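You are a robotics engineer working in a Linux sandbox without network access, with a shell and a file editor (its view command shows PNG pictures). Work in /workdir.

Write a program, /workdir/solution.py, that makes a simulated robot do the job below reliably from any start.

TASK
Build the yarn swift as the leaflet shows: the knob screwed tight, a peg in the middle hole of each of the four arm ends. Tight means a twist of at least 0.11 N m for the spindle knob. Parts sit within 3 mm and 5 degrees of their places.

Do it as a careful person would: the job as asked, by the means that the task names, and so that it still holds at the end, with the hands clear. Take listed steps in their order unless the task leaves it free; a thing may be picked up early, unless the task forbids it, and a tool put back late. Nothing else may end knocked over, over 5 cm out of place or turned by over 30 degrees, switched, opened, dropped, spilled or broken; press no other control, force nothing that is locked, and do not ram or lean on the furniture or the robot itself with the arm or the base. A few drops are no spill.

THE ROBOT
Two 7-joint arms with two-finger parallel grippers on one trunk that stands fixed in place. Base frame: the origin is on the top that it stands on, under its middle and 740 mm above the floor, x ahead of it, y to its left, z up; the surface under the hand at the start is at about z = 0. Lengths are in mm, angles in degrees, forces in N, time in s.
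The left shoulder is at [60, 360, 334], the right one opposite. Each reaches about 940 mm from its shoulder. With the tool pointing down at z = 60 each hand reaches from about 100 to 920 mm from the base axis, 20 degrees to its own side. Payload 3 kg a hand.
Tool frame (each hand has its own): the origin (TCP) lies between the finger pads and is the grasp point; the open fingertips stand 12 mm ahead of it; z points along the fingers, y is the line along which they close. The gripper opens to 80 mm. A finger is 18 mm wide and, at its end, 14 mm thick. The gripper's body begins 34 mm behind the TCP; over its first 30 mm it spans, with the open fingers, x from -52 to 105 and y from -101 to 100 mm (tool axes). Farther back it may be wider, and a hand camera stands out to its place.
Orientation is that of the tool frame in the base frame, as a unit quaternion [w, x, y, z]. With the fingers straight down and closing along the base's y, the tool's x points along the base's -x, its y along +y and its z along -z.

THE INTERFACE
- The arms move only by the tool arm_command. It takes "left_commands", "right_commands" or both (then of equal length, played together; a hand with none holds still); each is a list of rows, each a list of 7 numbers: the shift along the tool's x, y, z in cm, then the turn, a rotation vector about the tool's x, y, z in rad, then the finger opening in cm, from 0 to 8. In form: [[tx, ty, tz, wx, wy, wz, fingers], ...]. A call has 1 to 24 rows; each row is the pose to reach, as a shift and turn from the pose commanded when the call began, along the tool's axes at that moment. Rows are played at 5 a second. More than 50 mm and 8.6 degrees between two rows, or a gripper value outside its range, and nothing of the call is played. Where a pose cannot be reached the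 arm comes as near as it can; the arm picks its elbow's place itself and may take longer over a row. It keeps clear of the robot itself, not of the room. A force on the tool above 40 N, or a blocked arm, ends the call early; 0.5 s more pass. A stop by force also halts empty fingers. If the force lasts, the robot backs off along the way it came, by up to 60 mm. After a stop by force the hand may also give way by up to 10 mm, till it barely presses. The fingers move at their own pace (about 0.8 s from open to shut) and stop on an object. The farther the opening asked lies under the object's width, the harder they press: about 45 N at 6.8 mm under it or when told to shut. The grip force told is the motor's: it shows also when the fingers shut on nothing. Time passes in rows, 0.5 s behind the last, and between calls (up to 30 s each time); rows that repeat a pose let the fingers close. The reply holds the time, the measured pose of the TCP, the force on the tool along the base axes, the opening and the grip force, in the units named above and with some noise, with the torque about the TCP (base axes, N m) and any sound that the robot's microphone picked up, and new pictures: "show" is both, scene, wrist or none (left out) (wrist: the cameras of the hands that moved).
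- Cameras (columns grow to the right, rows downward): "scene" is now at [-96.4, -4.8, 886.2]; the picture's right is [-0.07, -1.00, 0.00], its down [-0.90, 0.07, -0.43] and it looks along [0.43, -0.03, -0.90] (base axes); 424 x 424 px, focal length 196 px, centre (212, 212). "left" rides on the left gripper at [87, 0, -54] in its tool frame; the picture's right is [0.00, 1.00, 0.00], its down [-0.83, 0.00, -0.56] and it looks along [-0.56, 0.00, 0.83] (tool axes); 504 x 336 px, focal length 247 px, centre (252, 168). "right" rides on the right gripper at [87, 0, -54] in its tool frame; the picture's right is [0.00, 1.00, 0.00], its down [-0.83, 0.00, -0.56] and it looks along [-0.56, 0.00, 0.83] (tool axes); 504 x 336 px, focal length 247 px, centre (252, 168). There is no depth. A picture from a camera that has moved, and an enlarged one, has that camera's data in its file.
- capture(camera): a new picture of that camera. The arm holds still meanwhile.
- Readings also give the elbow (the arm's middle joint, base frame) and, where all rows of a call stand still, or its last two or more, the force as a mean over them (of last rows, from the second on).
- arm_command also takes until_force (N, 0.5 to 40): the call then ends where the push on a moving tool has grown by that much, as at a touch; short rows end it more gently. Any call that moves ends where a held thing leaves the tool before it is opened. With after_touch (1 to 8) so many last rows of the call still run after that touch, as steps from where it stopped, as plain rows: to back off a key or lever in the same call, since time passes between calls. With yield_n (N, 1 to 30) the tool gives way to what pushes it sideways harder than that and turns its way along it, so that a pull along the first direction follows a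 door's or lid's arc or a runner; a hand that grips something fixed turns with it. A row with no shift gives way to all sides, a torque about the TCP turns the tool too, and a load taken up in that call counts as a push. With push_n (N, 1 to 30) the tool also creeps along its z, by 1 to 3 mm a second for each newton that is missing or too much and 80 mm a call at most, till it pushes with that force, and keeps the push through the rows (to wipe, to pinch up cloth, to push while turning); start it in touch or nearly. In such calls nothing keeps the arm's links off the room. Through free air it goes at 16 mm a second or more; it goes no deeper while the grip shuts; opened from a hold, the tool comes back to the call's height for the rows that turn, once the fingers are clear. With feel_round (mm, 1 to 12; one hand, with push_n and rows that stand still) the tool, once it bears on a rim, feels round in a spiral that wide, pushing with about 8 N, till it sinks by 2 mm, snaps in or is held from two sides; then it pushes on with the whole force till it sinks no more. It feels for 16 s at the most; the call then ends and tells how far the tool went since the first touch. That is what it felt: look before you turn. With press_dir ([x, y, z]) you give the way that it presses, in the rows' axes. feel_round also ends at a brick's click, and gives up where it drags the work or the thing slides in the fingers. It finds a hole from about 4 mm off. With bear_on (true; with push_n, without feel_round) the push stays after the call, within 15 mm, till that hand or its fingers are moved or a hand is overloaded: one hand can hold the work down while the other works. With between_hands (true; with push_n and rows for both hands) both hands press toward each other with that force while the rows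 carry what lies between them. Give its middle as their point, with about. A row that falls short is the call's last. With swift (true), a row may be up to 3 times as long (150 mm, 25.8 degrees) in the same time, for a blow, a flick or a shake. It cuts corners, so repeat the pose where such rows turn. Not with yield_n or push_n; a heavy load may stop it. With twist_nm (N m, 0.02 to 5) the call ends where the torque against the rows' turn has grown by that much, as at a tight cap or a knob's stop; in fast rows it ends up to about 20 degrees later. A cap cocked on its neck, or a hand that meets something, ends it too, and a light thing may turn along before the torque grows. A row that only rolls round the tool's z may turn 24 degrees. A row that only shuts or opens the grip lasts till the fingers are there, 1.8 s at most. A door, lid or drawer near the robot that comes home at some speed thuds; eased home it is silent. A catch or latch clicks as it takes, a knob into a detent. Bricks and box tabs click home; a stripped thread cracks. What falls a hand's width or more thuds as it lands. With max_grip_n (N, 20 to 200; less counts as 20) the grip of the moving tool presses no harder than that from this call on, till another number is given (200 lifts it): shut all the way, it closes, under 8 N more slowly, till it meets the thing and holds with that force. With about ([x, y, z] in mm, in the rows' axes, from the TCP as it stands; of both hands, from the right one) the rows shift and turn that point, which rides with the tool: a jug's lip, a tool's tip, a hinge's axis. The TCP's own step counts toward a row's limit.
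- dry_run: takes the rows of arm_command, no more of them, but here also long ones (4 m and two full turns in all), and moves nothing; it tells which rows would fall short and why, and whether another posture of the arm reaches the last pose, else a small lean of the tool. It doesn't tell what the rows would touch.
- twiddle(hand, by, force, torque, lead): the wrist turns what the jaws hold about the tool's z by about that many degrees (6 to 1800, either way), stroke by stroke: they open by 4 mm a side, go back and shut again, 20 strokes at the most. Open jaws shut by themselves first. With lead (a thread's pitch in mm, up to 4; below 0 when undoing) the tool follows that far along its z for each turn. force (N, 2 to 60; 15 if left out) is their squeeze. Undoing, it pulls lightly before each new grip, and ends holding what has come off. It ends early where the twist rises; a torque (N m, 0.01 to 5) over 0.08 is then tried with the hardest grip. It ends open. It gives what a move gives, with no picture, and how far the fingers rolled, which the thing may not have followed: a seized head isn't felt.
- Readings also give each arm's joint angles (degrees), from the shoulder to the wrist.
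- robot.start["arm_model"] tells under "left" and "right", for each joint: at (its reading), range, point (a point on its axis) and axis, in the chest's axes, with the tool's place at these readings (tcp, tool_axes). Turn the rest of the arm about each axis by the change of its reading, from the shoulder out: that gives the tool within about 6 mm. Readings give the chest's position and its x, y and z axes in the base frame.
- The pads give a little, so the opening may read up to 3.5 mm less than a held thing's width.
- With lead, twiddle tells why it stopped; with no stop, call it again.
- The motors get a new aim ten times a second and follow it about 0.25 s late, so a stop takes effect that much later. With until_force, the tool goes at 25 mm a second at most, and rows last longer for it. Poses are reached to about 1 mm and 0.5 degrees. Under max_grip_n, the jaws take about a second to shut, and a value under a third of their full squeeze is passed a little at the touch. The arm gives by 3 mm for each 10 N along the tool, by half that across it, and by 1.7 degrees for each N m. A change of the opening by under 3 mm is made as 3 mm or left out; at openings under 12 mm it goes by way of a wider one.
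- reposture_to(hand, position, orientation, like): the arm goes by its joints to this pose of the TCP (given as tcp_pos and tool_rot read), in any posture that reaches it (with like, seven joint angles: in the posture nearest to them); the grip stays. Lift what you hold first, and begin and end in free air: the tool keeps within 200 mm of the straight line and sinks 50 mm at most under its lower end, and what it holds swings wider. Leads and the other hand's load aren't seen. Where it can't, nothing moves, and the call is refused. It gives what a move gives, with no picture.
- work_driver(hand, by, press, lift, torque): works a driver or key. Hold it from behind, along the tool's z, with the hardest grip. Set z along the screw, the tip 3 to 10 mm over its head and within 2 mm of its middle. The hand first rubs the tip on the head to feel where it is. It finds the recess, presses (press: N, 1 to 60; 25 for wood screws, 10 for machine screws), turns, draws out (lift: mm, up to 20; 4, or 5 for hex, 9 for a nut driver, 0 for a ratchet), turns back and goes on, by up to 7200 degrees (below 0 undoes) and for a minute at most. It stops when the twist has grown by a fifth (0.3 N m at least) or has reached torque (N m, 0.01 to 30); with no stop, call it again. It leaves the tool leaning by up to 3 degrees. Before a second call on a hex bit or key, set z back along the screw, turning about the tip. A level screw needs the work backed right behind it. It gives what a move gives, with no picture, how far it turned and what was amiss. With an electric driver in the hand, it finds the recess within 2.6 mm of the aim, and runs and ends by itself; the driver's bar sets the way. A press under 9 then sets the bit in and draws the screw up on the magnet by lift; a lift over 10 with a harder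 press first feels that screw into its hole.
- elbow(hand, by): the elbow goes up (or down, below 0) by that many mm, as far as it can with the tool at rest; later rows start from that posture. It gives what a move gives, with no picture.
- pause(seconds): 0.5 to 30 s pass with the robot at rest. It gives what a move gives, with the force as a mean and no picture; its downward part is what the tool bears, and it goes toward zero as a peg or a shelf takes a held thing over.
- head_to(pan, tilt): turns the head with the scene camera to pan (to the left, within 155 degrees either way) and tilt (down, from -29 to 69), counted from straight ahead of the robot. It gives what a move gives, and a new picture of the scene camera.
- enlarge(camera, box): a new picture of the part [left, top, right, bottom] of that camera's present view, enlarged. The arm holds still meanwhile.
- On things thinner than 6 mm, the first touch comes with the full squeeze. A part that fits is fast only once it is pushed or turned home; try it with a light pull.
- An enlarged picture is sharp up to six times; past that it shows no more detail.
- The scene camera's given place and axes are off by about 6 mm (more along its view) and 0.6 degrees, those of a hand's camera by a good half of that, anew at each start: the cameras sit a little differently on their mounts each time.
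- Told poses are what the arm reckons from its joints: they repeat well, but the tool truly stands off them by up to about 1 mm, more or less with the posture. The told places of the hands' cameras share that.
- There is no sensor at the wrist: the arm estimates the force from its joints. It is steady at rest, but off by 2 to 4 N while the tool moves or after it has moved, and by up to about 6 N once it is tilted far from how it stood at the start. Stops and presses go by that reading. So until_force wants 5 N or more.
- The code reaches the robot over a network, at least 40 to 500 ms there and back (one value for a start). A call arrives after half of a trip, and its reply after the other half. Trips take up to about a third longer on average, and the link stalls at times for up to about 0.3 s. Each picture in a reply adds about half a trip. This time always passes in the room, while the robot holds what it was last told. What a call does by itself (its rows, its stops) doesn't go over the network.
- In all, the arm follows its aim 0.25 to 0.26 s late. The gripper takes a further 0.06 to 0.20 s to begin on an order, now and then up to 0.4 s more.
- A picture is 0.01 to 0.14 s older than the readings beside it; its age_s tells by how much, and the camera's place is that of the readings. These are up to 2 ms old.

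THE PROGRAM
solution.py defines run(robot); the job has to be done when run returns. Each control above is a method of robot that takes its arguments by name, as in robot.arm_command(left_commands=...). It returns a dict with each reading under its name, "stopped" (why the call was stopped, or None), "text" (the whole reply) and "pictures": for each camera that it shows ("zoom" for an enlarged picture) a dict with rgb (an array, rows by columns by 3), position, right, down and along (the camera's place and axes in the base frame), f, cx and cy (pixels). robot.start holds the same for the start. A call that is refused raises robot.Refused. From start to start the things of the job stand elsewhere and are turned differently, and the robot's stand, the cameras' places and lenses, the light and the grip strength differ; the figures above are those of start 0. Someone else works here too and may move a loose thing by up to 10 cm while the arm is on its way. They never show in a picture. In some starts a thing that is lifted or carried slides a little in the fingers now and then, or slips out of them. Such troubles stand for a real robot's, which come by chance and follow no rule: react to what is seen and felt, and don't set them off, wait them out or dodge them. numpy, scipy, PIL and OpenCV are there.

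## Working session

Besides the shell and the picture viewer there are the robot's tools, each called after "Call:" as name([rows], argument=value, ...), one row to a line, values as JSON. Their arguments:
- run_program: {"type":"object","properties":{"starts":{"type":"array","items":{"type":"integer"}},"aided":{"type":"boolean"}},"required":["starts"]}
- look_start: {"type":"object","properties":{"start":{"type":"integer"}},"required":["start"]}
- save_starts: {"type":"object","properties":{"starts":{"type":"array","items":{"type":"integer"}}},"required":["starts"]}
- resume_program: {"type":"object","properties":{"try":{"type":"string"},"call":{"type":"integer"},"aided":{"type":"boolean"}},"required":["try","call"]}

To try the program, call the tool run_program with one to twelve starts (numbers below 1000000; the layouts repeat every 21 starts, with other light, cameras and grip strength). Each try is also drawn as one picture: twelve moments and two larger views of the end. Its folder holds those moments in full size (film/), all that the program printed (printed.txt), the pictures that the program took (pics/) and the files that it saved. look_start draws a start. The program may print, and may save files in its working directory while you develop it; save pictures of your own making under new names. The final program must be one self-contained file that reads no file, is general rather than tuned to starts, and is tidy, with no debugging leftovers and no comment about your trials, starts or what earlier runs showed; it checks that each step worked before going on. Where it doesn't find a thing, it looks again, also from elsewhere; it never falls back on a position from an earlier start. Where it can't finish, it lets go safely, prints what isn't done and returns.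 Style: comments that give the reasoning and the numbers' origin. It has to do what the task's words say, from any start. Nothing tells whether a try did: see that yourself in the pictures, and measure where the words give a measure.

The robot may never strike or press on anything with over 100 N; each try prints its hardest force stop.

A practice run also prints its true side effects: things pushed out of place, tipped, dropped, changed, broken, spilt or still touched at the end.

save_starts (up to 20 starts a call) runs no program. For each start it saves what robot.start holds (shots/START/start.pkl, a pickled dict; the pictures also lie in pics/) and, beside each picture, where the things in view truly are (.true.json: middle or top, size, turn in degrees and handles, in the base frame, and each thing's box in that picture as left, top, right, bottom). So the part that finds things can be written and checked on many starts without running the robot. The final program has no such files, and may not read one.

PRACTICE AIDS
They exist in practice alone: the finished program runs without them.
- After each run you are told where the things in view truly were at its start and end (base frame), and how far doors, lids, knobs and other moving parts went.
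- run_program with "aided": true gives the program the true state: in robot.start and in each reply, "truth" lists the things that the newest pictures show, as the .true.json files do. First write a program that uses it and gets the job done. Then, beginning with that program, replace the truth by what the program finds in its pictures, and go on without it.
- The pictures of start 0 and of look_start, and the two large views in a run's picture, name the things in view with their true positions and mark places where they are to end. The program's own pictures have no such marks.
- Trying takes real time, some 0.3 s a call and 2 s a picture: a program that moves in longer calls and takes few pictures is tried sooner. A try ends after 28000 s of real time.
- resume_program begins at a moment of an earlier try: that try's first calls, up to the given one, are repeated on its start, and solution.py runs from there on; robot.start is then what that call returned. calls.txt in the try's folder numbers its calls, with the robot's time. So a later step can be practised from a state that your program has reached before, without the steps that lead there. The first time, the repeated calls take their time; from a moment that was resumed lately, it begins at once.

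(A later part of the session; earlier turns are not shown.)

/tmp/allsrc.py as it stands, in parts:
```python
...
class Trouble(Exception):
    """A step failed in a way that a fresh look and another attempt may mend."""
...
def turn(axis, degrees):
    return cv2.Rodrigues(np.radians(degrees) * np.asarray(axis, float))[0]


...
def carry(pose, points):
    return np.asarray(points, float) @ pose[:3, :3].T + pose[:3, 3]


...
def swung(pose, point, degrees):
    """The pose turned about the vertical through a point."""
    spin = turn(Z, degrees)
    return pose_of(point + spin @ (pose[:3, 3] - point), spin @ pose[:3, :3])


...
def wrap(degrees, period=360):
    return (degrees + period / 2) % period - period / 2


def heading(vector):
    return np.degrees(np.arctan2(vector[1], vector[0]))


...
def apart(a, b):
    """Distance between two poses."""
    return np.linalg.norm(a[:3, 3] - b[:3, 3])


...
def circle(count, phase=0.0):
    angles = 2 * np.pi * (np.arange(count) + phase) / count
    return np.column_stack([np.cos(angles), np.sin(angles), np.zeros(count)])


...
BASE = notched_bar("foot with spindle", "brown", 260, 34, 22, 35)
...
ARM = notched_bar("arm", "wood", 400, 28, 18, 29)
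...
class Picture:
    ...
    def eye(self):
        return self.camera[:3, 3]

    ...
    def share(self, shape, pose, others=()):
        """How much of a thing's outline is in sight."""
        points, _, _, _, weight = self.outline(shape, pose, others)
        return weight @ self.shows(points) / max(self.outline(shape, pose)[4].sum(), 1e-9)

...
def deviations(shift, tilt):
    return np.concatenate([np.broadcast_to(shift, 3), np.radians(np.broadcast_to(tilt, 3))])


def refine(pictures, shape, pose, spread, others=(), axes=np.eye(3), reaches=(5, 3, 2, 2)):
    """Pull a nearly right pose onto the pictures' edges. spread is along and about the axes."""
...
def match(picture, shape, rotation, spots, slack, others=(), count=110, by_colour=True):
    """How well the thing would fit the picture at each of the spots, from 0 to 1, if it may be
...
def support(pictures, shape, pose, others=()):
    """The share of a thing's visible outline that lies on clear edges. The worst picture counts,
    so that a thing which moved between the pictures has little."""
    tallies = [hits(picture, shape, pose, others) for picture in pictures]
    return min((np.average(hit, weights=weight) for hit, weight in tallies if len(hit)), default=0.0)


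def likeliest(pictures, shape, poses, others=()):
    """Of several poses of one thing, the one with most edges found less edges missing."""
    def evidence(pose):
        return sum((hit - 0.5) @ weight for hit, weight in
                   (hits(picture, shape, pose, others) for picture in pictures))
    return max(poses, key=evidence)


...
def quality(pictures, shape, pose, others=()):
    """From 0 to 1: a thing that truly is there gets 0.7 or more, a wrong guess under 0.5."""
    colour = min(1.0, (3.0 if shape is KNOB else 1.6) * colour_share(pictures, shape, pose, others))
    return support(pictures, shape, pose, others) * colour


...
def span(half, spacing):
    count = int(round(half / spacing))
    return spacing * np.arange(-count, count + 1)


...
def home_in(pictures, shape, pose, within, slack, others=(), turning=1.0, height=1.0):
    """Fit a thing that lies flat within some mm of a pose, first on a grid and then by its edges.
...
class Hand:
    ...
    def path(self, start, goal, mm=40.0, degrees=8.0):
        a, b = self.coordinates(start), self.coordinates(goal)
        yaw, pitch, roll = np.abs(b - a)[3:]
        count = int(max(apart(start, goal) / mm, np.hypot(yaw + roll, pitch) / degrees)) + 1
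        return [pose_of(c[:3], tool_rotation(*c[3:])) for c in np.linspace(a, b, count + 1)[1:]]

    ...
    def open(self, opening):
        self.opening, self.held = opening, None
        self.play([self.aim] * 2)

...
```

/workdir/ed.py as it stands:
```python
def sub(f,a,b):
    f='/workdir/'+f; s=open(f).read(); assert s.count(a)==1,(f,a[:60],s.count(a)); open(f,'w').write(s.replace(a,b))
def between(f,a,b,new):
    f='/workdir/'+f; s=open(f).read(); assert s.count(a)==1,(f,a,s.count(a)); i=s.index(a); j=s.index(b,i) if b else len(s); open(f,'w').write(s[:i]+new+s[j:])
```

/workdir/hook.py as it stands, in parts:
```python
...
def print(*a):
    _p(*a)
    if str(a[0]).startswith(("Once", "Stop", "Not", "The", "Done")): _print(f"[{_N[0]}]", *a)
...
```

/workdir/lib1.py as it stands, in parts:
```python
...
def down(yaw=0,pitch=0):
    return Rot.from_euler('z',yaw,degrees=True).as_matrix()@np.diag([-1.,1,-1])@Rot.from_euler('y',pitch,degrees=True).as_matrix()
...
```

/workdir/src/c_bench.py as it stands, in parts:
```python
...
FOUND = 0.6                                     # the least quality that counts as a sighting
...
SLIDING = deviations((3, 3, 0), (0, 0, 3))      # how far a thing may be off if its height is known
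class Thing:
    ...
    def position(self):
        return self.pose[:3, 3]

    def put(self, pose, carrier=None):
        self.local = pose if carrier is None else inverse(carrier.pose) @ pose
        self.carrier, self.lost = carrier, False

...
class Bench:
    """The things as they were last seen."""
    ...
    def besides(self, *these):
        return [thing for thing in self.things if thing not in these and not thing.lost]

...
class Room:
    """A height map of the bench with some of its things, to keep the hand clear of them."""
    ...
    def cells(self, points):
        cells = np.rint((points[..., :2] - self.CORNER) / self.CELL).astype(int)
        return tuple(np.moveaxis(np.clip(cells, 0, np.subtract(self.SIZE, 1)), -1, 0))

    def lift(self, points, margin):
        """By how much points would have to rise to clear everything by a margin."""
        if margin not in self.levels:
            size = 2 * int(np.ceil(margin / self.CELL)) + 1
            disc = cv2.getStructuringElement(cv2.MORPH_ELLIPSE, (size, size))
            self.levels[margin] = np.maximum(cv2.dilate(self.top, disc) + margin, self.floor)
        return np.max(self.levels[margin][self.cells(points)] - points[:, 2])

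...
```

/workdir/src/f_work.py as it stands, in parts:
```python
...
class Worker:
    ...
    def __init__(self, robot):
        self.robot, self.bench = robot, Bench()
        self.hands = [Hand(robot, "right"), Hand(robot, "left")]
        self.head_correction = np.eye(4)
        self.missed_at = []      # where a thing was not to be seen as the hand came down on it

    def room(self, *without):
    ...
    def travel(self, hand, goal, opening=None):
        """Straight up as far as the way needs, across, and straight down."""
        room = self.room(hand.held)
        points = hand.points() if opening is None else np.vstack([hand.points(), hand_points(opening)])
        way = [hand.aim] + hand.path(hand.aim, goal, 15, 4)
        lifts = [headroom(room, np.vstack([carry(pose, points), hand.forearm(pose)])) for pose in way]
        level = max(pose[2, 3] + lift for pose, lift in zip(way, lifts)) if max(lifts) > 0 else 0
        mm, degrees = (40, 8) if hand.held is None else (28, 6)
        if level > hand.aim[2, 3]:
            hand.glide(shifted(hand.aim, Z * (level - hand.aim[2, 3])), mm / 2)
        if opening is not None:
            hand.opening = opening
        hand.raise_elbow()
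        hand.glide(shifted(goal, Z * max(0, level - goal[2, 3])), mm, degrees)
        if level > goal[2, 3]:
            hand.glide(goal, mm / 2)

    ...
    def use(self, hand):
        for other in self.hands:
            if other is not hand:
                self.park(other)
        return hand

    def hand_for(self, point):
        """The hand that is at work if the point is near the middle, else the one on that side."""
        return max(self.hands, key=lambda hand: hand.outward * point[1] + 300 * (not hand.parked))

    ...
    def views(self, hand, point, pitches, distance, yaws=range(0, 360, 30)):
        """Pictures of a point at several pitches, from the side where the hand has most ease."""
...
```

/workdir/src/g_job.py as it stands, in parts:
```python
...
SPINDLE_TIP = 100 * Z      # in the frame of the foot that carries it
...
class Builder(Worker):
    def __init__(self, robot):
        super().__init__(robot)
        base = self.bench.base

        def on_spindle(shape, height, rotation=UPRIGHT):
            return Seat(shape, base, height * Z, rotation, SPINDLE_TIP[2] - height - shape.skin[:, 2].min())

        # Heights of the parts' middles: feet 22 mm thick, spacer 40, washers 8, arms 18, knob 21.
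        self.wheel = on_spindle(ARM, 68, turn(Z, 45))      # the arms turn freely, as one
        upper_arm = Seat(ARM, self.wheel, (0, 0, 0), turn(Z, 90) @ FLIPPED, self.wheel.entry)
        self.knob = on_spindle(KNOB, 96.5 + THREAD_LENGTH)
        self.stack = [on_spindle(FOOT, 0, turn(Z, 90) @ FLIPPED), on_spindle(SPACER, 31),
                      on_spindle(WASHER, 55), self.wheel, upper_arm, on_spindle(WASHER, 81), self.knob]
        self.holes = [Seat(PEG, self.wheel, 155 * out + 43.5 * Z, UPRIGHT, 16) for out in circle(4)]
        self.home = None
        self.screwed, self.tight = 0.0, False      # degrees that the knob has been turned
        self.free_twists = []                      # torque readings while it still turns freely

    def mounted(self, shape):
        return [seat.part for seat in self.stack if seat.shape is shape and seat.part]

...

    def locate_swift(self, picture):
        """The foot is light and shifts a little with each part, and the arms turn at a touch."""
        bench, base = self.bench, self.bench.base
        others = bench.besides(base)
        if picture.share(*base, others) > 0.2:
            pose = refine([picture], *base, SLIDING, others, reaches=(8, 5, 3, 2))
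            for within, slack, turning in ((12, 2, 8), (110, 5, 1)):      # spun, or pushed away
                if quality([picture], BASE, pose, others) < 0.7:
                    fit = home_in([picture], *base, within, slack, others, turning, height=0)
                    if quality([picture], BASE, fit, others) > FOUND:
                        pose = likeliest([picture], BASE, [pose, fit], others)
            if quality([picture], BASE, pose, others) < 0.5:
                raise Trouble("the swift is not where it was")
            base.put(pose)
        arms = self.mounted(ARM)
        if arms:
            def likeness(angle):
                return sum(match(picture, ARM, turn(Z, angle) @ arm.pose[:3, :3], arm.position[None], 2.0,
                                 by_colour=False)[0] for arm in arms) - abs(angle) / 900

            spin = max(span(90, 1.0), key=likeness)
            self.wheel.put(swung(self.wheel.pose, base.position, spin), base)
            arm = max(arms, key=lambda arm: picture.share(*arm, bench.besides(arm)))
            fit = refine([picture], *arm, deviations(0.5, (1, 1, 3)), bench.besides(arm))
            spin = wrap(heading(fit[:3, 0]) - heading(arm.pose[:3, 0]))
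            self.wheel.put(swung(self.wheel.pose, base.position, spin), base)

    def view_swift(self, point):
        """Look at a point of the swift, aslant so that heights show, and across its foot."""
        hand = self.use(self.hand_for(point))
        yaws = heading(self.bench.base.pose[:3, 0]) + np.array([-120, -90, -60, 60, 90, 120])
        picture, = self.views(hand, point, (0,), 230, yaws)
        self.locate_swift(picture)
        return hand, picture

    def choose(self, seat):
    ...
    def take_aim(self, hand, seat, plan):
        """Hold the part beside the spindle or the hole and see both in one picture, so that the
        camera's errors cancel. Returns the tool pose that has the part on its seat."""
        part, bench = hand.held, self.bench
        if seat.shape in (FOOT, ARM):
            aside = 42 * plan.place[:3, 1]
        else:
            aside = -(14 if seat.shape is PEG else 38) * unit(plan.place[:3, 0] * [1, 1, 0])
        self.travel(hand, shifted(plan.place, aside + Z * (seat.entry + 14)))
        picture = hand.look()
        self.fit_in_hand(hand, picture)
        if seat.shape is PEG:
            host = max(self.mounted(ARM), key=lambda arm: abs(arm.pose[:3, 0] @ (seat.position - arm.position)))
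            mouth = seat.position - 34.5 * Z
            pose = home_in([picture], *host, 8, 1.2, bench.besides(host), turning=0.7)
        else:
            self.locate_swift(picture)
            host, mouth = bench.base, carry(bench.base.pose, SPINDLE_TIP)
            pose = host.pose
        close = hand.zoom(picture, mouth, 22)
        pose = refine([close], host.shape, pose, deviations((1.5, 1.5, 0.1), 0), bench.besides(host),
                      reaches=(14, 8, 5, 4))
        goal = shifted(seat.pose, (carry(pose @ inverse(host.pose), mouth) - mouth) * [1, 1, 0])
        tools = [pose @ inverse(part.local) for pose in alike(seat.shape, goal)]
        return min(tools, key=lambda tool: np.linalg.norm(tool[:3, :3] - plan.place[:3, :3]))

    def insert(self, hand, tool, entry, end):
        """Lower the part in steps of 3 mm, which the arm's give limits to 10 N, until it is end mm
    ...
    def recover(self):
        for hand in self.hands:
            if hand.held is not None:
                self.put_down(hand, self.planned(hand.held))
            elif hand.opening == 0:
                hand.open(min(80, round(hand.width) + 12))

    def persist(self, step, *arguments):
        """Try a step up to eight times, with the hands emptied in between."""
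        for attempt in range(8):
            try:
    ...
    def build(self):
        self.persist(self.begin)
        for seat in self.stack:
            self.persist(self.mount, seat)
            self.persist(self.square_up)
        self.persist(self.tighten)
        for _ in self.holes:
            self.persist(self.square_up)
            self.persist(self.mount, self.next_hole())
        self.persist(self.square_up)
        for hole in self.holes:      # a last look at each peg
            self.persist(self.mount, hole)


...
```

```bash
cd /workdir && for s in 0 2; do ls -l --time-style=full-iso runs/026_start$s | awk '{print $7,$9}' | cut -c1-8,19- | tr '\n' ' '; echo; ls runs/026_start$s/pics | wc -l; ls -lt --time-style=full-iso runs/026_start$s/pics | sed -n '2p;$p' | awk '{print $7,$9}'; done; cut -c1-170 runs/026_start0/trace.txt | awk -F'[][]' '$2>490'; sed -n '/^FOOT\|^ARM\|^PEG\|^KNOB\|^RESTS\|^BASE\|^RACK/,+3p' src/a_geom.py
```

```text
  00:00:00 calls.txt 15:24:59 film 00:00:00 film.png 15:24:39 log.pkl 15:24:35 pics 15:24:39 printed.txt 14:49:28 solution.py 15:24:39 trace.txt 
218
00:00:00.000000000 000_left.json
00:00:00.000000000 701_left.png
  00:00:00 calls.txt 15:25:33 film 00:00:00 film.png 15:25:12 log.pkl 15:25:03 pics 15:25:12 printed.txt 14:49:28 solution.py 15:25:12 trace.txt 
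262
00:00:00.000000000 000_left.json
00:00:00.000000000 705_right.png
[497] twists 2154.3071436661944 [0.23, 0.2] 0.07 0.05
[502]   swift [515.4 -20.7  22. ] yaw 89.1 tilt 0.0 q 0.91 wheel 44.9
[502]   sits knob True [ 0.3  0.3 -0.5] tilt 0.8 q 0.92
[506] examine peg [415.  169.9  65.5] yaw -0.1 tilt 0.0 moved [0.5 0.1 0. ] lost []
[509]   plan right cost 1.7 open 27 pick [415.  169.9  92.  104.9   0.    0. ] place [ 623.  -132.2  160.    59.     0.    -0. ]
[513]   confirm [0.2 0.2 0. ]
[520]   confirm [ 0.3 -0.3  0. ]
[521]   grasped 14.9 [35.0, 37.1, 22.4, 106.4, -20.7, 40.8, -35.4]
[525]   in hand [ 1.5  0.7 -2.2] [ 0.3 -1.5  0.1] s 0.73
[526]   aim [0.9 0.6 0. ]
[538]   inserted entry 16 end 0.0 at -0.7 off [0.5 0.3] caught [] [11.6, 24.7, 11.3, 112.4, -7.8, 45.0, -31.6]
[542]   swift [515.3 -20.3  22. ] yaw 89.3 tilt 0.0 q 0.75 wheel 44.7
[542]   sits peg True [0.2 0.1 0.1] tilt 2.2 q 0.80
[548] examine peg [415.1 228.   65.5] yaw 0.4 tilt 0.0 moved [ 0.1 -0.3 -0. ] lost []
[549]   plan left cost 2.1 open 27 pick [415.1 228.   94.2 -29.6  18.   -0. ] place [ 403.8 -128.   162.2 -106.    18.     0. ]
[552]   confirm [0. 0. 0.]
[555]   confirm [0.2 0.  0. ]
[556]   grasped 14.9 [11.7, 8.3, 9.2, 147.6, -6.3, 42.2, -3.5]
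[560]   in hand [ 0.7 -0.2 -0.7] [ 0.1 -0.2  0. ] s 0.83
[561]   aim [0.  0.2 0. ]
[569]   inserted entry 16 end 0.0 at -0.4 off [0.7 0. ] caught [] [35.3, 29.7, 25.9, 104.7, -28.8, 64.6, -29.8]
[573]   swift [515.3 -20.3  22. ] yaw 89.3 tilt 0.0 q 0.96 wheel 44.7
[573]   sits peg True [ 0.3 -0.5 -0.8] tilt 0.5 q 0.80
[577] examine peg [415.1 286.1  65.5] yaw -0.1 tilt 0.0 moved [-0.1  0.   0. ] lost []
[578]   plan left cost 2.4 open 27 pick [415.1 286.1  94.2 -30.1  18.    0. ] place [ 626.9   87.4  162.2 -106.    18.     0. ]
[581]   confirm [-0. -0.  0.]
[587]   confirm [ 0.3 -0.4  0. ]
[588]   grasped 14.9 [-17.4, 7.0, 29.6, 150.8, -13.6, 41.3, -5.8]
[592]   in hand [ 0.8  0.1 -0.7] [ 0. -0. -0.] s 0.80
[593]   aim [0.3 0.3 0. ]
[601]   inserted entry 16 end 0.0 at 0.4 off [-0.2  0.1] caught [] [-2.0, 34.1, 36.5, 103.0, -43.2, 62.0, -49.6]
[605]   swift [515.5 -20.7  22. ] yaw 89.1 tilt 0.0 q 0.78 wheel 45.1
[605]   sits peg True [ 0.3  0.3 -0.8] tilt 1.5 q 0.81
[609] examine peg [415.  344.   65.5] yaw -0.6 tilt 0.0 moved [-0.1 -0.3  0. ] lost []
[610]   plan left cost 2.2 open 27 pick [415.  344.   94.2  -0.6  18.   -0. ] place [407.4  90.4 162.2 -45.8  18.    0. ]
[613]   confirm [ 0.2  0.4 -0. ]
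[620]   confirm [ 0.7 -0.3  0. ]
[621]   grasped 14.9 [-31.8, 6.3, 33.1, 152.1, -4.9, 40.6, 5.1]
[625]   in hand [ 2.4  0.3 -1. ] [ 0.2 -0.5  0.1] s 0.69
[626]   aim [-0.6 -0.2  0. ]
[635]   inserted entry 16 end 0.0 at 0.1 off [-0.1  0.1] caught [] [-15.4, 12.3, 54.2, 134.6, -14.4, 57.7, 3.7]
[639]   swift [515.2 -20.2  22. ] yaw 88.9 tilt 0.0 q 0.84 wheel 45.4
[639]   sits peg True [-0.3 -0.5 -0.6] tilt 0.9 q 0.80
[642]   swift [515.1 -20.3  22. ] yaw 88.9 tilt 0.0 q 0.89 wheel 45.3
[642]   sits peg True [-0.3 -0.7 -0.6] tilt 1.1 q 0.79
[644]   swift [515.1 -20.3  22. ] yaw 88.9 tilt 0.0 q 0.68 wheel 45.1
[644]   sits peg True [ 0.4 -0.6 -1. ] tilt 0.1 q 0.74
[646]   swift [515.1 -20.3  22. ] yaw 88.9 tilt 0.0 q 0.87 wheel 46.0
[646]   sits peg True [ 0.1 -0.2 -0.9] tilt 1.4 q 0.77
[648]   swift [515.1 -20.8  22. ] yaw 89.1 tilt 0.0 q 0.80 wheel 45.1
[648]   sits peg True [ 0.3  0.3 -0.9] tilt 1.5 q 0.81
BASE = notched_bar("foot with spindle", "brown", 260, 34, 22, 35)
BASE.add_round([(4, 0), (4, 99), (3, 100)])
FOOT = notched_bar("cross foot", "brown", 260, 34, 22, 35)
FOOT.add_hole(0, 0, 4.5, Z).add_hole(0, -11, 4.5, -Z)
ARM = notched_bar("arm", "wood", 400, 28, 18, 29)
ARM.add_hole(0, 0, 4.5, Z).add_hole(0, -9, 4.5, -Z)
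for _x, _up in itertools.product((-185, -155, -125, 125, 155, 185), (-1, 1)):
    ARM.add_hole(_x, 9 * _up, 4.8, _up * Z)
KNOB = Shape("knob", "black").add_round([(17, -4), (17, 7.5)], sides=10)      # under a low dome
KNOB.add_round([(9.5, -10.5), (9.5, -4)]).add_hole(0, -10.5, 4, -Z)
PEG = Shape("peg", "teal").add_round([(4.3, -50.5), (4.3, -34.5), (7.5, -34.5), (7.5, 38),
                                      (9.5, 42), (9.5, 46), (5, 50.5)])
RACK = block("peg rack", "wood", 226, 30, 20, spacing=4)
LEAFLET = block("leaflet", "plain", 420, 3, 304, spacing=6)      # the panel of its stand
BOARD_TOP = 11.0

RESTS = {
    BOARD: [(UPRIGHT, 5.5, 180)],
    RACK: [(UPRIGHT, 10, 180)],
    LEAFLET: [(turn(X, 29.5), 133, 360)],
```

```bash
cd /workdir && cat > /tmp/e.py <<'EOF'
import sys; sys.path.insert(0,'/workdir')
from ed import *
sub('src/c_bench.py','''    def lift(self, points, margin):
''','''    def cover(self, point, radius):
        """Take a disc round a point as occupied, up to that point's height."""
        row, column = map(int, self.cells(point))
        disc = cv2.circle(self.top.copy(), (column, row), int(radius / self.CELL), float(point[2]), -1)
        self.top, self.levels = np.maximum(self.top, disc), {}

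    def lift(self, points, margin):
''')
sub('src/f_work.py','''        """Straight up as far as the way needs, across, and straight down."""
        room = self.room(hand.held)
''','''        """Straight up as far as the way needs, across, and straight down. The way clears all that
        the swift's arms can sweep, wherever they are thought to stand."""
        room = self.room(hand.held)
        room.cover(self.bench.base.position + self.swift_height * Z, 200)
''')
sub('src/f_work.py','''        self.head_correction = np.eye(4)
''','''        self.head_correction = np.eye(4)
        self.swift_height = 100      # over the middle of its foot
''')
between('src/g_job.py','    def locate_swift(self','    def view_swift(self','''    def locate_swift(self, picture):
        """The foot is light and shifts a little with each part, and the arms turn at a touch."""
        bench, base = self.bench, self.bench.base
        others, arms = bench.besides(base), self.mounted(ARM)
        in_sight = picture.share(*base, others) > 0.2
        self.astray = True
        if in_sight:
            pose = refine([picture], *base, SLIDING, others, reaches=(8, 5, 3, 2))
            for within, slack, turning in ((12, 2, 8), (110, 5, 2)):      # spun, or pushed away
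                if quality([picture], BASE, pose, others) < 0.7:
                    fit = home_in([picture], *base, within, slack, others, turning, height=0)
                    if quality([picture], BASE, fit, others) > FOUND:
                        pose = likeliest([picture], BASE, [pose, fit], others)
            if quality([picture], BASE, pose, others) < 0.5:
                raise Trouble("the swift is not where it was")
            base.put(pose)
        if arms:
            def likeness(angle):
                return sum(match(picture, ARM, turn(Z, angle) @ arm.pose[:3, :3], arm.position[None], 2.0,
                                 by_colour=False)[0] for arm in arms) - abs(angle) / 900

            # One arm looks the same after half a turn, two after a quarter.
            spin = max(span(90 / len(arms) - 1, 1.0), key=likeness)
            self.wheel.put(swung(self.wheel.pose, base.position, spin), base)
            arm = max(arms, key=lambda arm: picture.share(*arm, bench.besides(arm)))
            fit = refine([picture], *arm, deviations(0.5, (1, 1, 3)), bench.besides(arm))
            if not in_sight and support([picture], ARM, fit, bench.besides(arm)) < 0.5:
                raise Trouble("the swift is not where it was")
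            spin = wrap(heading(fit[:3, 0]) - heading(arm.pose[:3, 0]))
            self.wheel.put(swung(self.wheel.pose, base.position, spin), base)
        self.astray = False

''')
sub('src/g_job.py','''        self.home = None
''','''        self.home, self.astray = None, False       # where the swift belongs; whether it was missed
''')
sub('src/g_job.py','''            self.locate_swift(picture)
            host, mouth = bench.base, carry(bench.base.pose, SPINDLE_TIP)
''','''            expected = bench.base.pose
            self.locate_swift(picture)
            if apart(bench.base.pose, expected) > 12:
                raise Trouble("the swift has moved")
            host, mouth = bench.base, carry(bench.base.pose, SPINDLE_TIP)
''')
sub('src/g_job.py','''            pose = home_in([picture], *host, 8, 1.2, bench.besides(host), turning=0.7)
''','''            pose = home_in([picture], *host, 8, 1.2, bench.besides(host), turning=0.7)
            if support([picture], ARM, pose, bench.besides(host)) < 0.5:
                self.astray = True
                raise Trouble("the arm is not where it was")
''')
sub('src/g_job.py','''                hand.open(min(80, round(hand.width) + 12))
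''','''                hand.open(min(80, round(hand.width) + 12))
        if self.astray:
            middle = self.bench.base.position
            self.locate_swift(*self.views(self.use(self.hand_for(middle)), middle, (34,), 380))
''')
sub('src/g_job.py','''        self.persist(self.tighten)
''','''        self.persist(self.tighten)
        self.swift_height = 162      # with pegs
''')
EOF
python3 /tmp/e.py && ./build.sh && python3 - <<'EOF'
import sys; sys.path.insert(0,'/workdir')
from dv import *
b=Bench(); r=Room(b,[]); r.cover(b.base.position+100*Z,200); print(r.top.max())
r.cover(np.array([515,0,122.]),200); print(r.top.max(),(r.top>0).sum()*4/np.pi/200**2, r.lift(np.array([[515,215,100.]]),20), r.lift(np.array([[515,225,100.]]),20))
EOF
```

```text
1970 solution.py
-100.0
122.0 1.0000341694236152 42.0 -99.0
```

Call:
run_program(starts=[1,3,4,5,6,7,8,9])

```text
start 1: the program ran to its end; ended at 774 s after 447 calls; force stops 0; side effects: none; picture: runs/027_start1/film.png
truly, at the start (base frame, mm): cross foot middle [410.0, -365.0, 22.0], turned 90.0 degrees; swift spacer middle [515.0, -280.0, 31.0], turned 90.0 degrees; swift arm middle [651.0, -310.0, 20.0], turned 75.0 degrees; nylon washer middle [515.0, -360.0, 15.0], turned 90.0 degrees; swift arm middle [620.0, 166.0, 20.0], turned 90.0 degrees; nylon washer middle [377.0, -107.0, 15.0], turned 89.0 degrees; yarn peg middle [415.0, 120.0, 66.0], turned 90.0 degrees; yarn peg middle [415.0, 178.0, 66.0], turned 90.0 degrees; yarn peg middle [415.0, 236.0, 66.0], turned 90.0 degrees; yarn peg middle [415.0, 294.0, 66.0], turned 90.0 degrees; spindle knob middle [353.0, 222.0, 12.0], turned -62.0 degrees; swift foot with spindle middle [515.0, -70.0, 67.0], turned 90.0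 degrees; grey project board middle [515.0, -70.0, 16.0], turned 90.0 degrees; orange t-shirt middle [339.0, 519.0, 31.0], its own corners (two of the hem, then the upper outer ends) [[327.0, 551.0, 9.0], [320.0, 525.0, 1.0], [252.0, 461.0, 1.0], [438.0, 546.0, 2.0]], the middle of its top edge [355.0, 475.0, 2.0], 22% lying open
truly, at the end (base frame, mm): cross foot middle [515.0, -70.0, 22.0], turned -180.0 degrees; swift arm middle [515.0, -70.0, 90.0], turned -45.0 degrees; nylon washer middle [514.0, -70.0, 103.0], turned 150.0 degrees; swift arm middle [515.0, -70.0, 90.0], turned 45.0 degrees; yarn peg middle [415.0, 120.0, 66.0], turned 90.0 degrees; yarn peg middle [415.0, 178.0, 66.0], turned 90.0 degrees; yarn peg middle [415.0, 236.0, 66.0], turned 90.0 degrees; yarn peg middle [415.0, 294.0, 66.0], turned 90.0 degrees; spindle knob middle [353.0, 222.0, 12.0], turned -63.0 degrees; orange t-shirt middle [339.0, 519.0, 31.0], its own corners (two of the hem, then the upper outer ends) [[327.0, 551.0, 9.0], [320.0, 525.0, 1.0], [252.0, 461.0, 1.0], [438.0, 546.0, 2.0]], the middle of its top edge [355.0, 475.0, 2.0], 22% lying open
[374] Once more: there is no way to put the peg aside.
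[384] Once more: there is no way to put the peg aside.
[394] Once more: there is no way to put the peg aside.
[404] Once more: there is no way to put the peg aside.
[414] Once more: there is no way to put the peg aside.
[424] Once more: there is no way to put the peg aside.
[435] Once more: there is no way to put the peg aside.
[445] Once more: there is no way to put the peg aside.
[445] Stopped: a step has failed eight times.
calls 447 cpu 66

start 3: the program ran to its end; ended at 399 s after 261 calls; force stops 0; side effects: none; picture: runs/027_start3/film.png
truly, at the start (base frame, mm): 
truly, at the end (base frame, mm): cross foot middle [516.0, -20.0, 22.0], turned 180.0 degrees; swift spacer middle [515.0, -20.0, 53.0], turned 59.0 degrees; swift arm middle [620.0, -256.0, 20.0], turned 90.0 degrees; nylon washer middle [515.0, -310.0, 15.0], turned 90.0 degrees; swift arm middle [620.0, 216.0, 20.0], turned 90.0 degrees; nylon washer middle [353.0, 134.0, 11.0], turned -22.0 degrees; yarn peg middle [415.0, 170.0, 66.0], turned 90.0 degrees; yarn peg middle [415.0, 228.0, 66.0], turned 90.0 degrees; yarn peg middle [415.0, 286.0, 66.0], turned 90.0 degrees; yarn peg middle [415.0, 344.0, 66.0], turned 90.0 degrees; spindle knob middle [515.0, 280.0, 22.0], turned 90.0 degrees; orange t-shirt middle [339.0, 569.0, 31.0], its own corners (two of the hem, then the upper outer ends) [[327.0, 601.0, 9.0], [320.0, 575.0, 1.0], [252.0, 511.0, 1.0], [438.0, 596.0, 2.0]], the middle of its top edge [355.0, 525.0, 2.0], 22% lying open
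[175] Once more: there is no way to put the peg aside.
[187] Once more: there is no way to put the peg aside.
[199] Once more: there is no way to put the peg aside.
[211] Once more: there is no way to put the peg aside.
[223] Once more: there is no way to put the peg aside.
[235] Once more: there is no way to put the peg aside.
[247] Once more: there is no way to put the peg aside.
[259] Once more: there is no way to put the peg aside.
[259] Stopped: a step has failed eight times.
calls 261 cpu 56

start 4: the program ran to its end; ended at 1024 s after 671 calls; force stops 0; side effects: none; picture: runs/027_start4/film.png
truly, at the start (base frame, mm): cross foot middle [410.0, -315.0, 22.0], turned 90.0 degrees; swift spacer middle [515.0, -230.0, 31.0], turned 90.0 degrees; swift arm middle [627.0, -354.0, 20.0], turned 76.0 degrees; nylon washer middle [515.0, -310.0, 15.0], turned 90.0 degrees; swift arm middle [620.0, 216.0, 20.0], turned 90.0 degrees; nylon washer middle [324.0, 155.0, 4.0], turned 0.0 degrees; yarn peg middle [415.0, 170.0, 66.0], turned 90.0 degrees; yarn peg middle [415.0, 228.0, 66.0], turned 90.0 degrees; yarn peg middle [415.0, 286.0, 66.0], turned 90.0 degrees; yarn peg middle [415.0, 344.0, 66.0], turned 90.0 degrees; spindle knob middle [515.0, 280.0, 22.0], turned 90.0 degrees; swift foot with spindle middle [515.0, -20.0, 67.0], turned 90.0 degrees; grey project board middle [515.0, -20.0, 16.0], turned 90.0 degrees
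truly, at the end (base frame, mm): cross foot middle [516.0, -21.0, 22.0], turned -180.0 degrees; swift spacer middle [516.0, -21.0, 53.0], turned 152.0 degrees; swift arm middle [516.0, -21.0, 90.0], turned 137.0 degrees; nylon washer middle [516.0, -21.0, 103.0], turned 152.0 degrees; swift arm middle [516.0, -21.0, 90.0], turned 46.0 degrees; yarn peg middle [630.0, -127.0, 133.0], turned 47.0 degrees; yarn peg middle [408.0, -132.0, 133.0], turned 16.0 degrees; yarn peg middle [624.0, 90.0, 133.0], turned 16.0 degrees; yarn peg middle [403.0, 84.0, 133.0], turned 46.0 degrees; spindle knob middle [516.0, -21.0, 120.0], turned 70.0 degrees; orange t-shirt middle [339.0, 569.0, 31.0], its own corners (two of the hem, then the upper outer ends) [[327.0, 601.0, 9.0], [320.0, 575.0, 1.0], [252.0, 511.0, 1.0], [438.0, 596.0, 2.0]], the middle of its top edge [355.0, 525.0, 2.0], 22% lying open
[510] Once more: the peg has moved.
calls 671 cpu 60

start 5: the program ran to its end; ended at 1309 s after 778 calls; force stops 0; side effects: none; picture: runs/027_start5/film.png
truly, at the start (base frame, mm): cross foot middle [410.0, -315.0, 22.0], turned 90.0 degrees; swift spacer middle [515.0, -230.0, 31.0], turned 90.0 degrees; swift arm middle [645.0, -274.0, 20.0], turned 80.0 degrees; nylon washer middle [515.0, -310.0, 15.0], turned 90.0 degrees; swift arm middle [620.0, 216.0, 20.0], turned 90.0 degrees; nylon washer middle [319.0, -105.0, 4.0], turned -86.0 degrees; yarn peg middle [415.0, 170.0, 66.0], turned 90.0 degrees; yarn peg middle [415.0, 228.0, 66.0], turned 90.0 degrees; yarn peg middle [415.0, 286.0, 66.0], turned 90.0 degrees; yarn peg middle [415.0, 344.0, 66.0], turned 90.0 degrees; spindle knob middle [515.0, 280.0, 22.0], turned 90.0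 degrees; swift foot with spindle middle [515.0, -20.0, 67.0], turned 90.0 degrees; grey project board middle [515.0, -20.0, 16.0], turned 90.0 degrees
truly, at the end (base frame, mm): cross foot middle [519.0, -21.0, 22.0], turned -178.0 degrees; swift spacer middle [519.0, -21.0, 53.0], turned 62.0 degrees; swift arm middle [520.0, -21.0, 90.0], turned 137.0 degrees; nylon washer middle [520.0, -21.0, 103.0], turned 153.0 degrees; swift arm middle [520.0, -21.0, 90.0], turned 48.0 degrees; yarn peg middle [633.0, -126.0, 133.0], turned 49.0 degrees; yarn peg middle [417.0, -136.0, 133.0], turned 16.0 degrees; yarn peg middle [623.0, 95.0, 133.0], turned 49.0 degrees; yarn peg middle [407.0, 85.0, 133.0], turned 47.0 degrees; spindle knob middle [519.0, -21.0, 119.0], turned 64.0 degrees; orange t-shirt middle [339.0, 569.0, 31.0], its own corners (two of the hem, then the upper outer ends) [[327.0, 601.0, 9.0], [320.0, 575.0, 1.0], [252.0, 511.0, 1.0], [438.0, 596.0, 2.0]], the middle of its top edge [355.0, 525.0, 2.0], 22% lying open
calls 778 cpu 59

start 6: the program ran to its end; ended at 1157 s after 795 calls; force stops 0; side effects: none; picture: runs/027_start6/film.png
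truly, at the start (base frame, mm): cross foot middle [410.0, -315.0, 22.0], turned 90.0 degrees; swift spacer middle [515.0, -230.0, 31.0], turned 90.0 degrees; swift arm middle [662.0, -204.0, 20.0], turned -81.0 degrees; nylon washer middle [515.0, -310.0, 15.0], turned 90.0 degrees; swift arm middle [620.0, 216.0, 20.0], turned 90.0 degrees; nylon washer middle [286.0, 413.0, 4.0], turned -173.0 degrees; yarn peg middle [415.0, 170.0, 66.0], turned 90.0 degrees; yarn peg middle [415.0, 228.0, 66.0], turned 90.0 degrees; yarn peg middle [415.0, 286.0, 66.0], turned 90.0 degrees; yarn peg middle [415.0, 344.0, 66.0], turned 90.0 degrees; spindle knob middle [515.0, 280.0, 22.0], turned 90.0 degrees; swift foot with spindle middle [515.0, -20.0, 67.0], turned 90.0 degrees; grey project board middle [515.0, -20.0, 16.0], turned 90.0 degrees; orange t-shirt middle [339.0, 569.0, 31.0], its own corners (two of the hem, then the upper outer ends) [[327.0, 601.0, 9.0], [320.0, 575.0, 1.0], [252.0, 511.0, 1.0], [438.0, 596.0, 2.0]], the middle of its top edge [355.0, 525.0, 2.0], 22% lying open
truly, at the end (base frame, mm): cross foot middle [515.0, -21.0, 22.0], turned 180.0 degrees; swift spacer middle [515.0, -20.0, 53.0], turned 150.0 degrees; swift arm middle [515.0, -20.0, 90.0], turned -46.0 degrees; nylon washer middle [515.0, -21.0, 77.0], turned 2.0 degrees; swift arm middle [515.0, -20.0, 90.0], turned 45.0 degrees; nylon washer middle [286.0, 413.0, 4.0], turned -173.0 degrees; yarn peg middle [415.0, 170.0, 66.0], turned 90.0 degrees; yarn peg middle [415.0, 228.0, 66.0], turned 90.0 degrees; yarn peg middle [415.0, 286.0, 66.0], turned 90.0 degrees; yarn peg middle [415.0, 344.0, 66.0], turned 90.0 degrees; spindle knob middle [515.0, 280.0, 22.0], turned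 90.0 degrees; orange t-shirt middle [339.0, 569.0, 31.0], its own corners (two of the hem, then the upper outer ends) [[327.0, 601.0, 9.0], [320.0, 575.0, 1.0], [252.0, 511.0, 1.0], [438.0, 596.0, 2.0]], the middle of its top edge [355.0, 525.0, 2.0], 22% lying open; yarn swift leaflet middle [192.0, -1.0, 133.0], turned 94.0 degrees; grey project board middle [515.0, -20.0, 16.0], turned 90.0 degrees; swift foot with spindle middle [515.0, -20.0, 67.0], turned 90.0 degrees
[268] Once more: the washer does not go on.
[326] Once more: the washer does not go on.
[402] Once more: the washer does not go on.
[429] Once more: the washer slipped out of the fingers.
[603] Once more: there is no way to put the washer aside.
[630] Once more: there is no way to put the washer aside.
[657] Once more: there is no way to put the washer aside.
[684] Once more: there is no way to put the washer aside.
[711] Once more: there is no way to put the washer aside.
[738] Once more: there is no way to put the washer aside.
[765] Once more: there is no way to put the washer aside.
[792] Once more: there is no way to put the washer aside.
[792] Stopped: a step has failed eight times.
calls 795 cpu 76

start 7: the program ran to its end; ended at 987 s after 676 calls; force stops 0; side effects: none; picture: runs/027_start7/film.png
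truly, at the start (base frame, mm): cross foot middle [410.0, -315.0, 22.0], turned 90.0 degrees; swift spacer middle [515.0, -230.0, 31.0], turned 90.0 degrees; swift arm middle [573.0, -312.0, 20.0], turned 87.0 degrees; nylon washer middle [515.0, -310.0, 15.0], turned 90.0 degrees; swift arm middle [620.0, 216.0, 20.0], turned 90.0 degrees; nylon washer middle [374.0, 68.0, 15.0], turned -98.0 degrees; yarn peg middle [415.0, 170.0, 66.0], turned 90.0 degrees; yarn peg middle [415.0, 228.0, 66.0], turned 90.0 degrees; yarn peg middle [415.0, 286.0, 66.0], turned 90.0 degrees; yarn peg middle [415.0, 344.0, 66.0], turned 90.0 degrees; spindle knob middle [481.0, 288.0, 22.0], turned -122.0 degrees; swift foot with spindle middle [515.0, -20.0, 67.0], turned 90.0 degrees; orange t-shirt middle [339.0, 569.0, 31.0], its own corners (two of the hem, then the upper outer ends) [[327.0, 601.0, 9.0], [320.0, 575.0, 1.0], [252.0, 511.0, 1.0], [438.0, 596.0, 2.0]], the middle of its top edge [355.0, 525.0, 2.0], 22% lying open; grey project board middle [515.0, -20.0, 16.0], turned 90.0 degrees
truly, at the end (base frame, mm): cross foot middle [515.0, -20.0, 22.0], turned -180.0 degrees; swift spacer middle [515.0, -20.0, 53.0], turned 150.0 degrees; swift arm middle [515.0, -21.0, 90.0], turned 136.0 degrees; nylon washer middle [515.0, -21.0, 103.0], turned 175.0 degrees; swift arm middle [515.0, -20.0, 90.0], turned 45.0 degrees; yarn peg middle [627.0, -128.0, 133.0], turned 46.0 degrees; yarn peg middle [406.0, -130.0, 133.0], turned 16.0 degrees; yarn peg middle [624.0, 89.0, 133.0], turned 46.0 degrees; yarn peg middle [404.0, 87.0, 133.0], turned 45.0 degrees; spindle knob middle [515.0, -20.0, 120.0], turned 104.0 degrees; orange t-shirt middle [339.0, 569.0, 31.0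], its own corners (two of the hem, then the upper outer ends) [[327.0, 601.0, 9.0], [320.0, 575.0, 1.0], [252.0, 511.0, 1.0], [438.0, 596.0, 2.0]], the middle of its top edge [355.0, 525.0, 2.0], 22% lying open
[295] Once more: the washer is not where it was.
[497] Once more: the peg has moved.
calls 676 cpu 58

start 8: the program ran to its end; ended at 1124 s after 788 calls; force stops 0; side effects: none; picture: runs/027_start8/film.png
truly, at the start (base frame, mm): cross foot middle [410.0, -265.0, 22.0], turned 90.0 degrees; swift spacer middle [515.0, -180.0, 31.0], turned 90.0 degrees; swift arm middle [592.0, -300.0, 20.0], turned 95.0 degrees; nylon washer middle [515.0, -260.0, 15.0], turned 90.0 degrees; swift arm middle [620.0, 266.0, 20.0], turned 90.0 degrees; nylon washer middle [362.0, 474.0, 13.0], turned -114.0 degrees; yarn peg middle [415.0, 220.0, 66.0], turned 90.0 degrees; yarn peg middle [415.0, 278.0, 66.0], turned 90.0 degrees; yarn peg middle [415.0, 336.0, 66.0], turned 90.0 degrees; yarn peg middle [415.0, 394.0, 66.0], turned 90.0 degrees; spindle knob middle [515.0, 330.0, 22.0], turned 90.0 degrees; orange t-shirt middle [338.0, 619.0, 31.0], its own corners (two of the hem, then the upper outer ends) [[327.0, 651.0, 9.0], [320.0, 625.0, 1.0], [252.0, 561.0, 1.0], [438.0, 647.0, 2.0]], the middle of its top edge [355.0, 576.0, 2.0], 22% lying open; swift foot with spindle middle [515.0, 30.0, 67.0], turned 90.0 degrees; grey project board middle [515.0, 30.0, 16.0], turned 90.0 degrees
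truly, at the end (base frame, mm): cross foot middle [517.0, 25.0, 22.0], turned -178.0 degrees; swift spacer middle [517.0, 25.0, 53.0], turned -149.0 degrees; swift arm middle [517.0, 24.0, 90.0], turned 137.0 degrees; swift arm middle [517.0, 25.0, 90.0], turned 47.0 degrees; nylon washer middle [517.0, 24.0, 103.0], turned -20.0 degrees; yarn peg middle [630.0, -82.0, 133.0], turned 47.0 degrees; yarn peg middle [411.0, -88.0, 133.0], turned 44.0 degrees; yarn peg middle [623.0, 138.0, 133.0], turned 46.0 degrees; yarn peg middle [404.0, 130.0, 133.0], turned 46.0 degrees; spindle knob middle [517.0, 25.0, 119.0], turned 56.0 degrees; orange t-shirt middle [338.0, 619.0, 31.0], its own corners (two of the hem, then the upper outer ends) [[327.0, 651.0, 9.0], [320.0, 625.0, 1.0], [252.0, 561.0, 1.0], [438.0, 647.0, 2.0]], the middle of its top edge [355.0, 576.0, 2.0], 22% lying open
[303] Once more: there is no way to put the washer aside.
[329] Once more: there is no way to take the washer as it lies.
calls 788 cpu 63

start 9: the program ran to its end; ended at 1243 s after 713 calls; force stops 0; side effects: none; picture: runs/027_start9/film.png
truly, at the start (base frame, mm): cross foot middle [410.0, -315.0, 22.0], turned 90.0 degrees; swift spacer middle [515.0, -230.0, 31.0], turned 90.0 degrees; swift arm middle [620.0, -256.0, 20.0], turned 90.0 degrees; nylon washer middle [515.0, -310.0, 15.0], turned 90.0 degrees; swift arm middle [620.0, 216.0, 20.0], turned 90.0 degrees; nylon washer middle [437.0, 17.0, 15.0], turned -168.0 degrees; yarn peg middle [415.0, 170.0, 66.0], turned 90.0 degrees; yarn peg middle [415.0, 228.0, 66.0], turned 90.0 degrees; yarn peg middle [415.0, 286.0, 66.0], turned 90.0 degrees; yarn peg middle [415.0, 344.0,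 66.0], turned 90.0 degrees; spindle knob middle [515.0, 280.0, 22.0], turned 90.0 degrees; swift foot with spindle middle [515.0, -20.0, 67.0], turned 90.0 degrees; grey project board middle [515.0, -20.0, 16.0], turned 90.0 degrees; orange t-shirt middle [339.0, 569.0, 31.0], its own corners (two of the hem, then the upper outer ends) [[327.0, 601.0, 9.0], [320.0, 575.0, 1.0], [252.0, 511.0, 1.0], [438.0, 596.0, 2.0]], the middle of its top edge [355.0, 525.0, 2.0], 22% lying open; yarn swift leaflet middle [195.0, -5.0, 133.0], turned 85.0 degrees
truly, at the end (base frame, mm): cross foot middle [516.0, -21.0, 22.0], turned -178.0 degrees; swift spacer middle [517.0, -21.0, 53.0], turned 62.0 degrees; swift arm middle [517.0, -21.0, 90.0], turned 136.0 degrees; swift arm middle [517.0, -21.0, 90.0], turned 46.0 degrees; nylon washer middle [517.0, -21.0, 103.0], turned -166.0 degrees; yarn peg middle [629.0, -128.0, 133.0], turned 48.0 degrees; yarn peg middle [409.0, -133.0, 133.0], turned 11.0 degrees; yarn peg middle [624.0, 91.0, 133.0], turned 15.0 degrees; yarn peg middle [405.0, 86.0, 133.0], turned 47.0 degrees; spindle knob middle [517.0, -21.0, 119.0], turned 65.0 degrees; orange t-shirt middle [339.0, 569.0, 31.0], its own corners (two of the hem, then the upper outer ends) [[327.0, 601.0, 9.0], [320.0, 575.0, 1.0], [252.0, 511.0, 1.0], [438.0, 596.0, 2.0]], the middle of its top edge [355.0, 525.0, 2.0], 22% lying open
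calls 713 cpu 62
```

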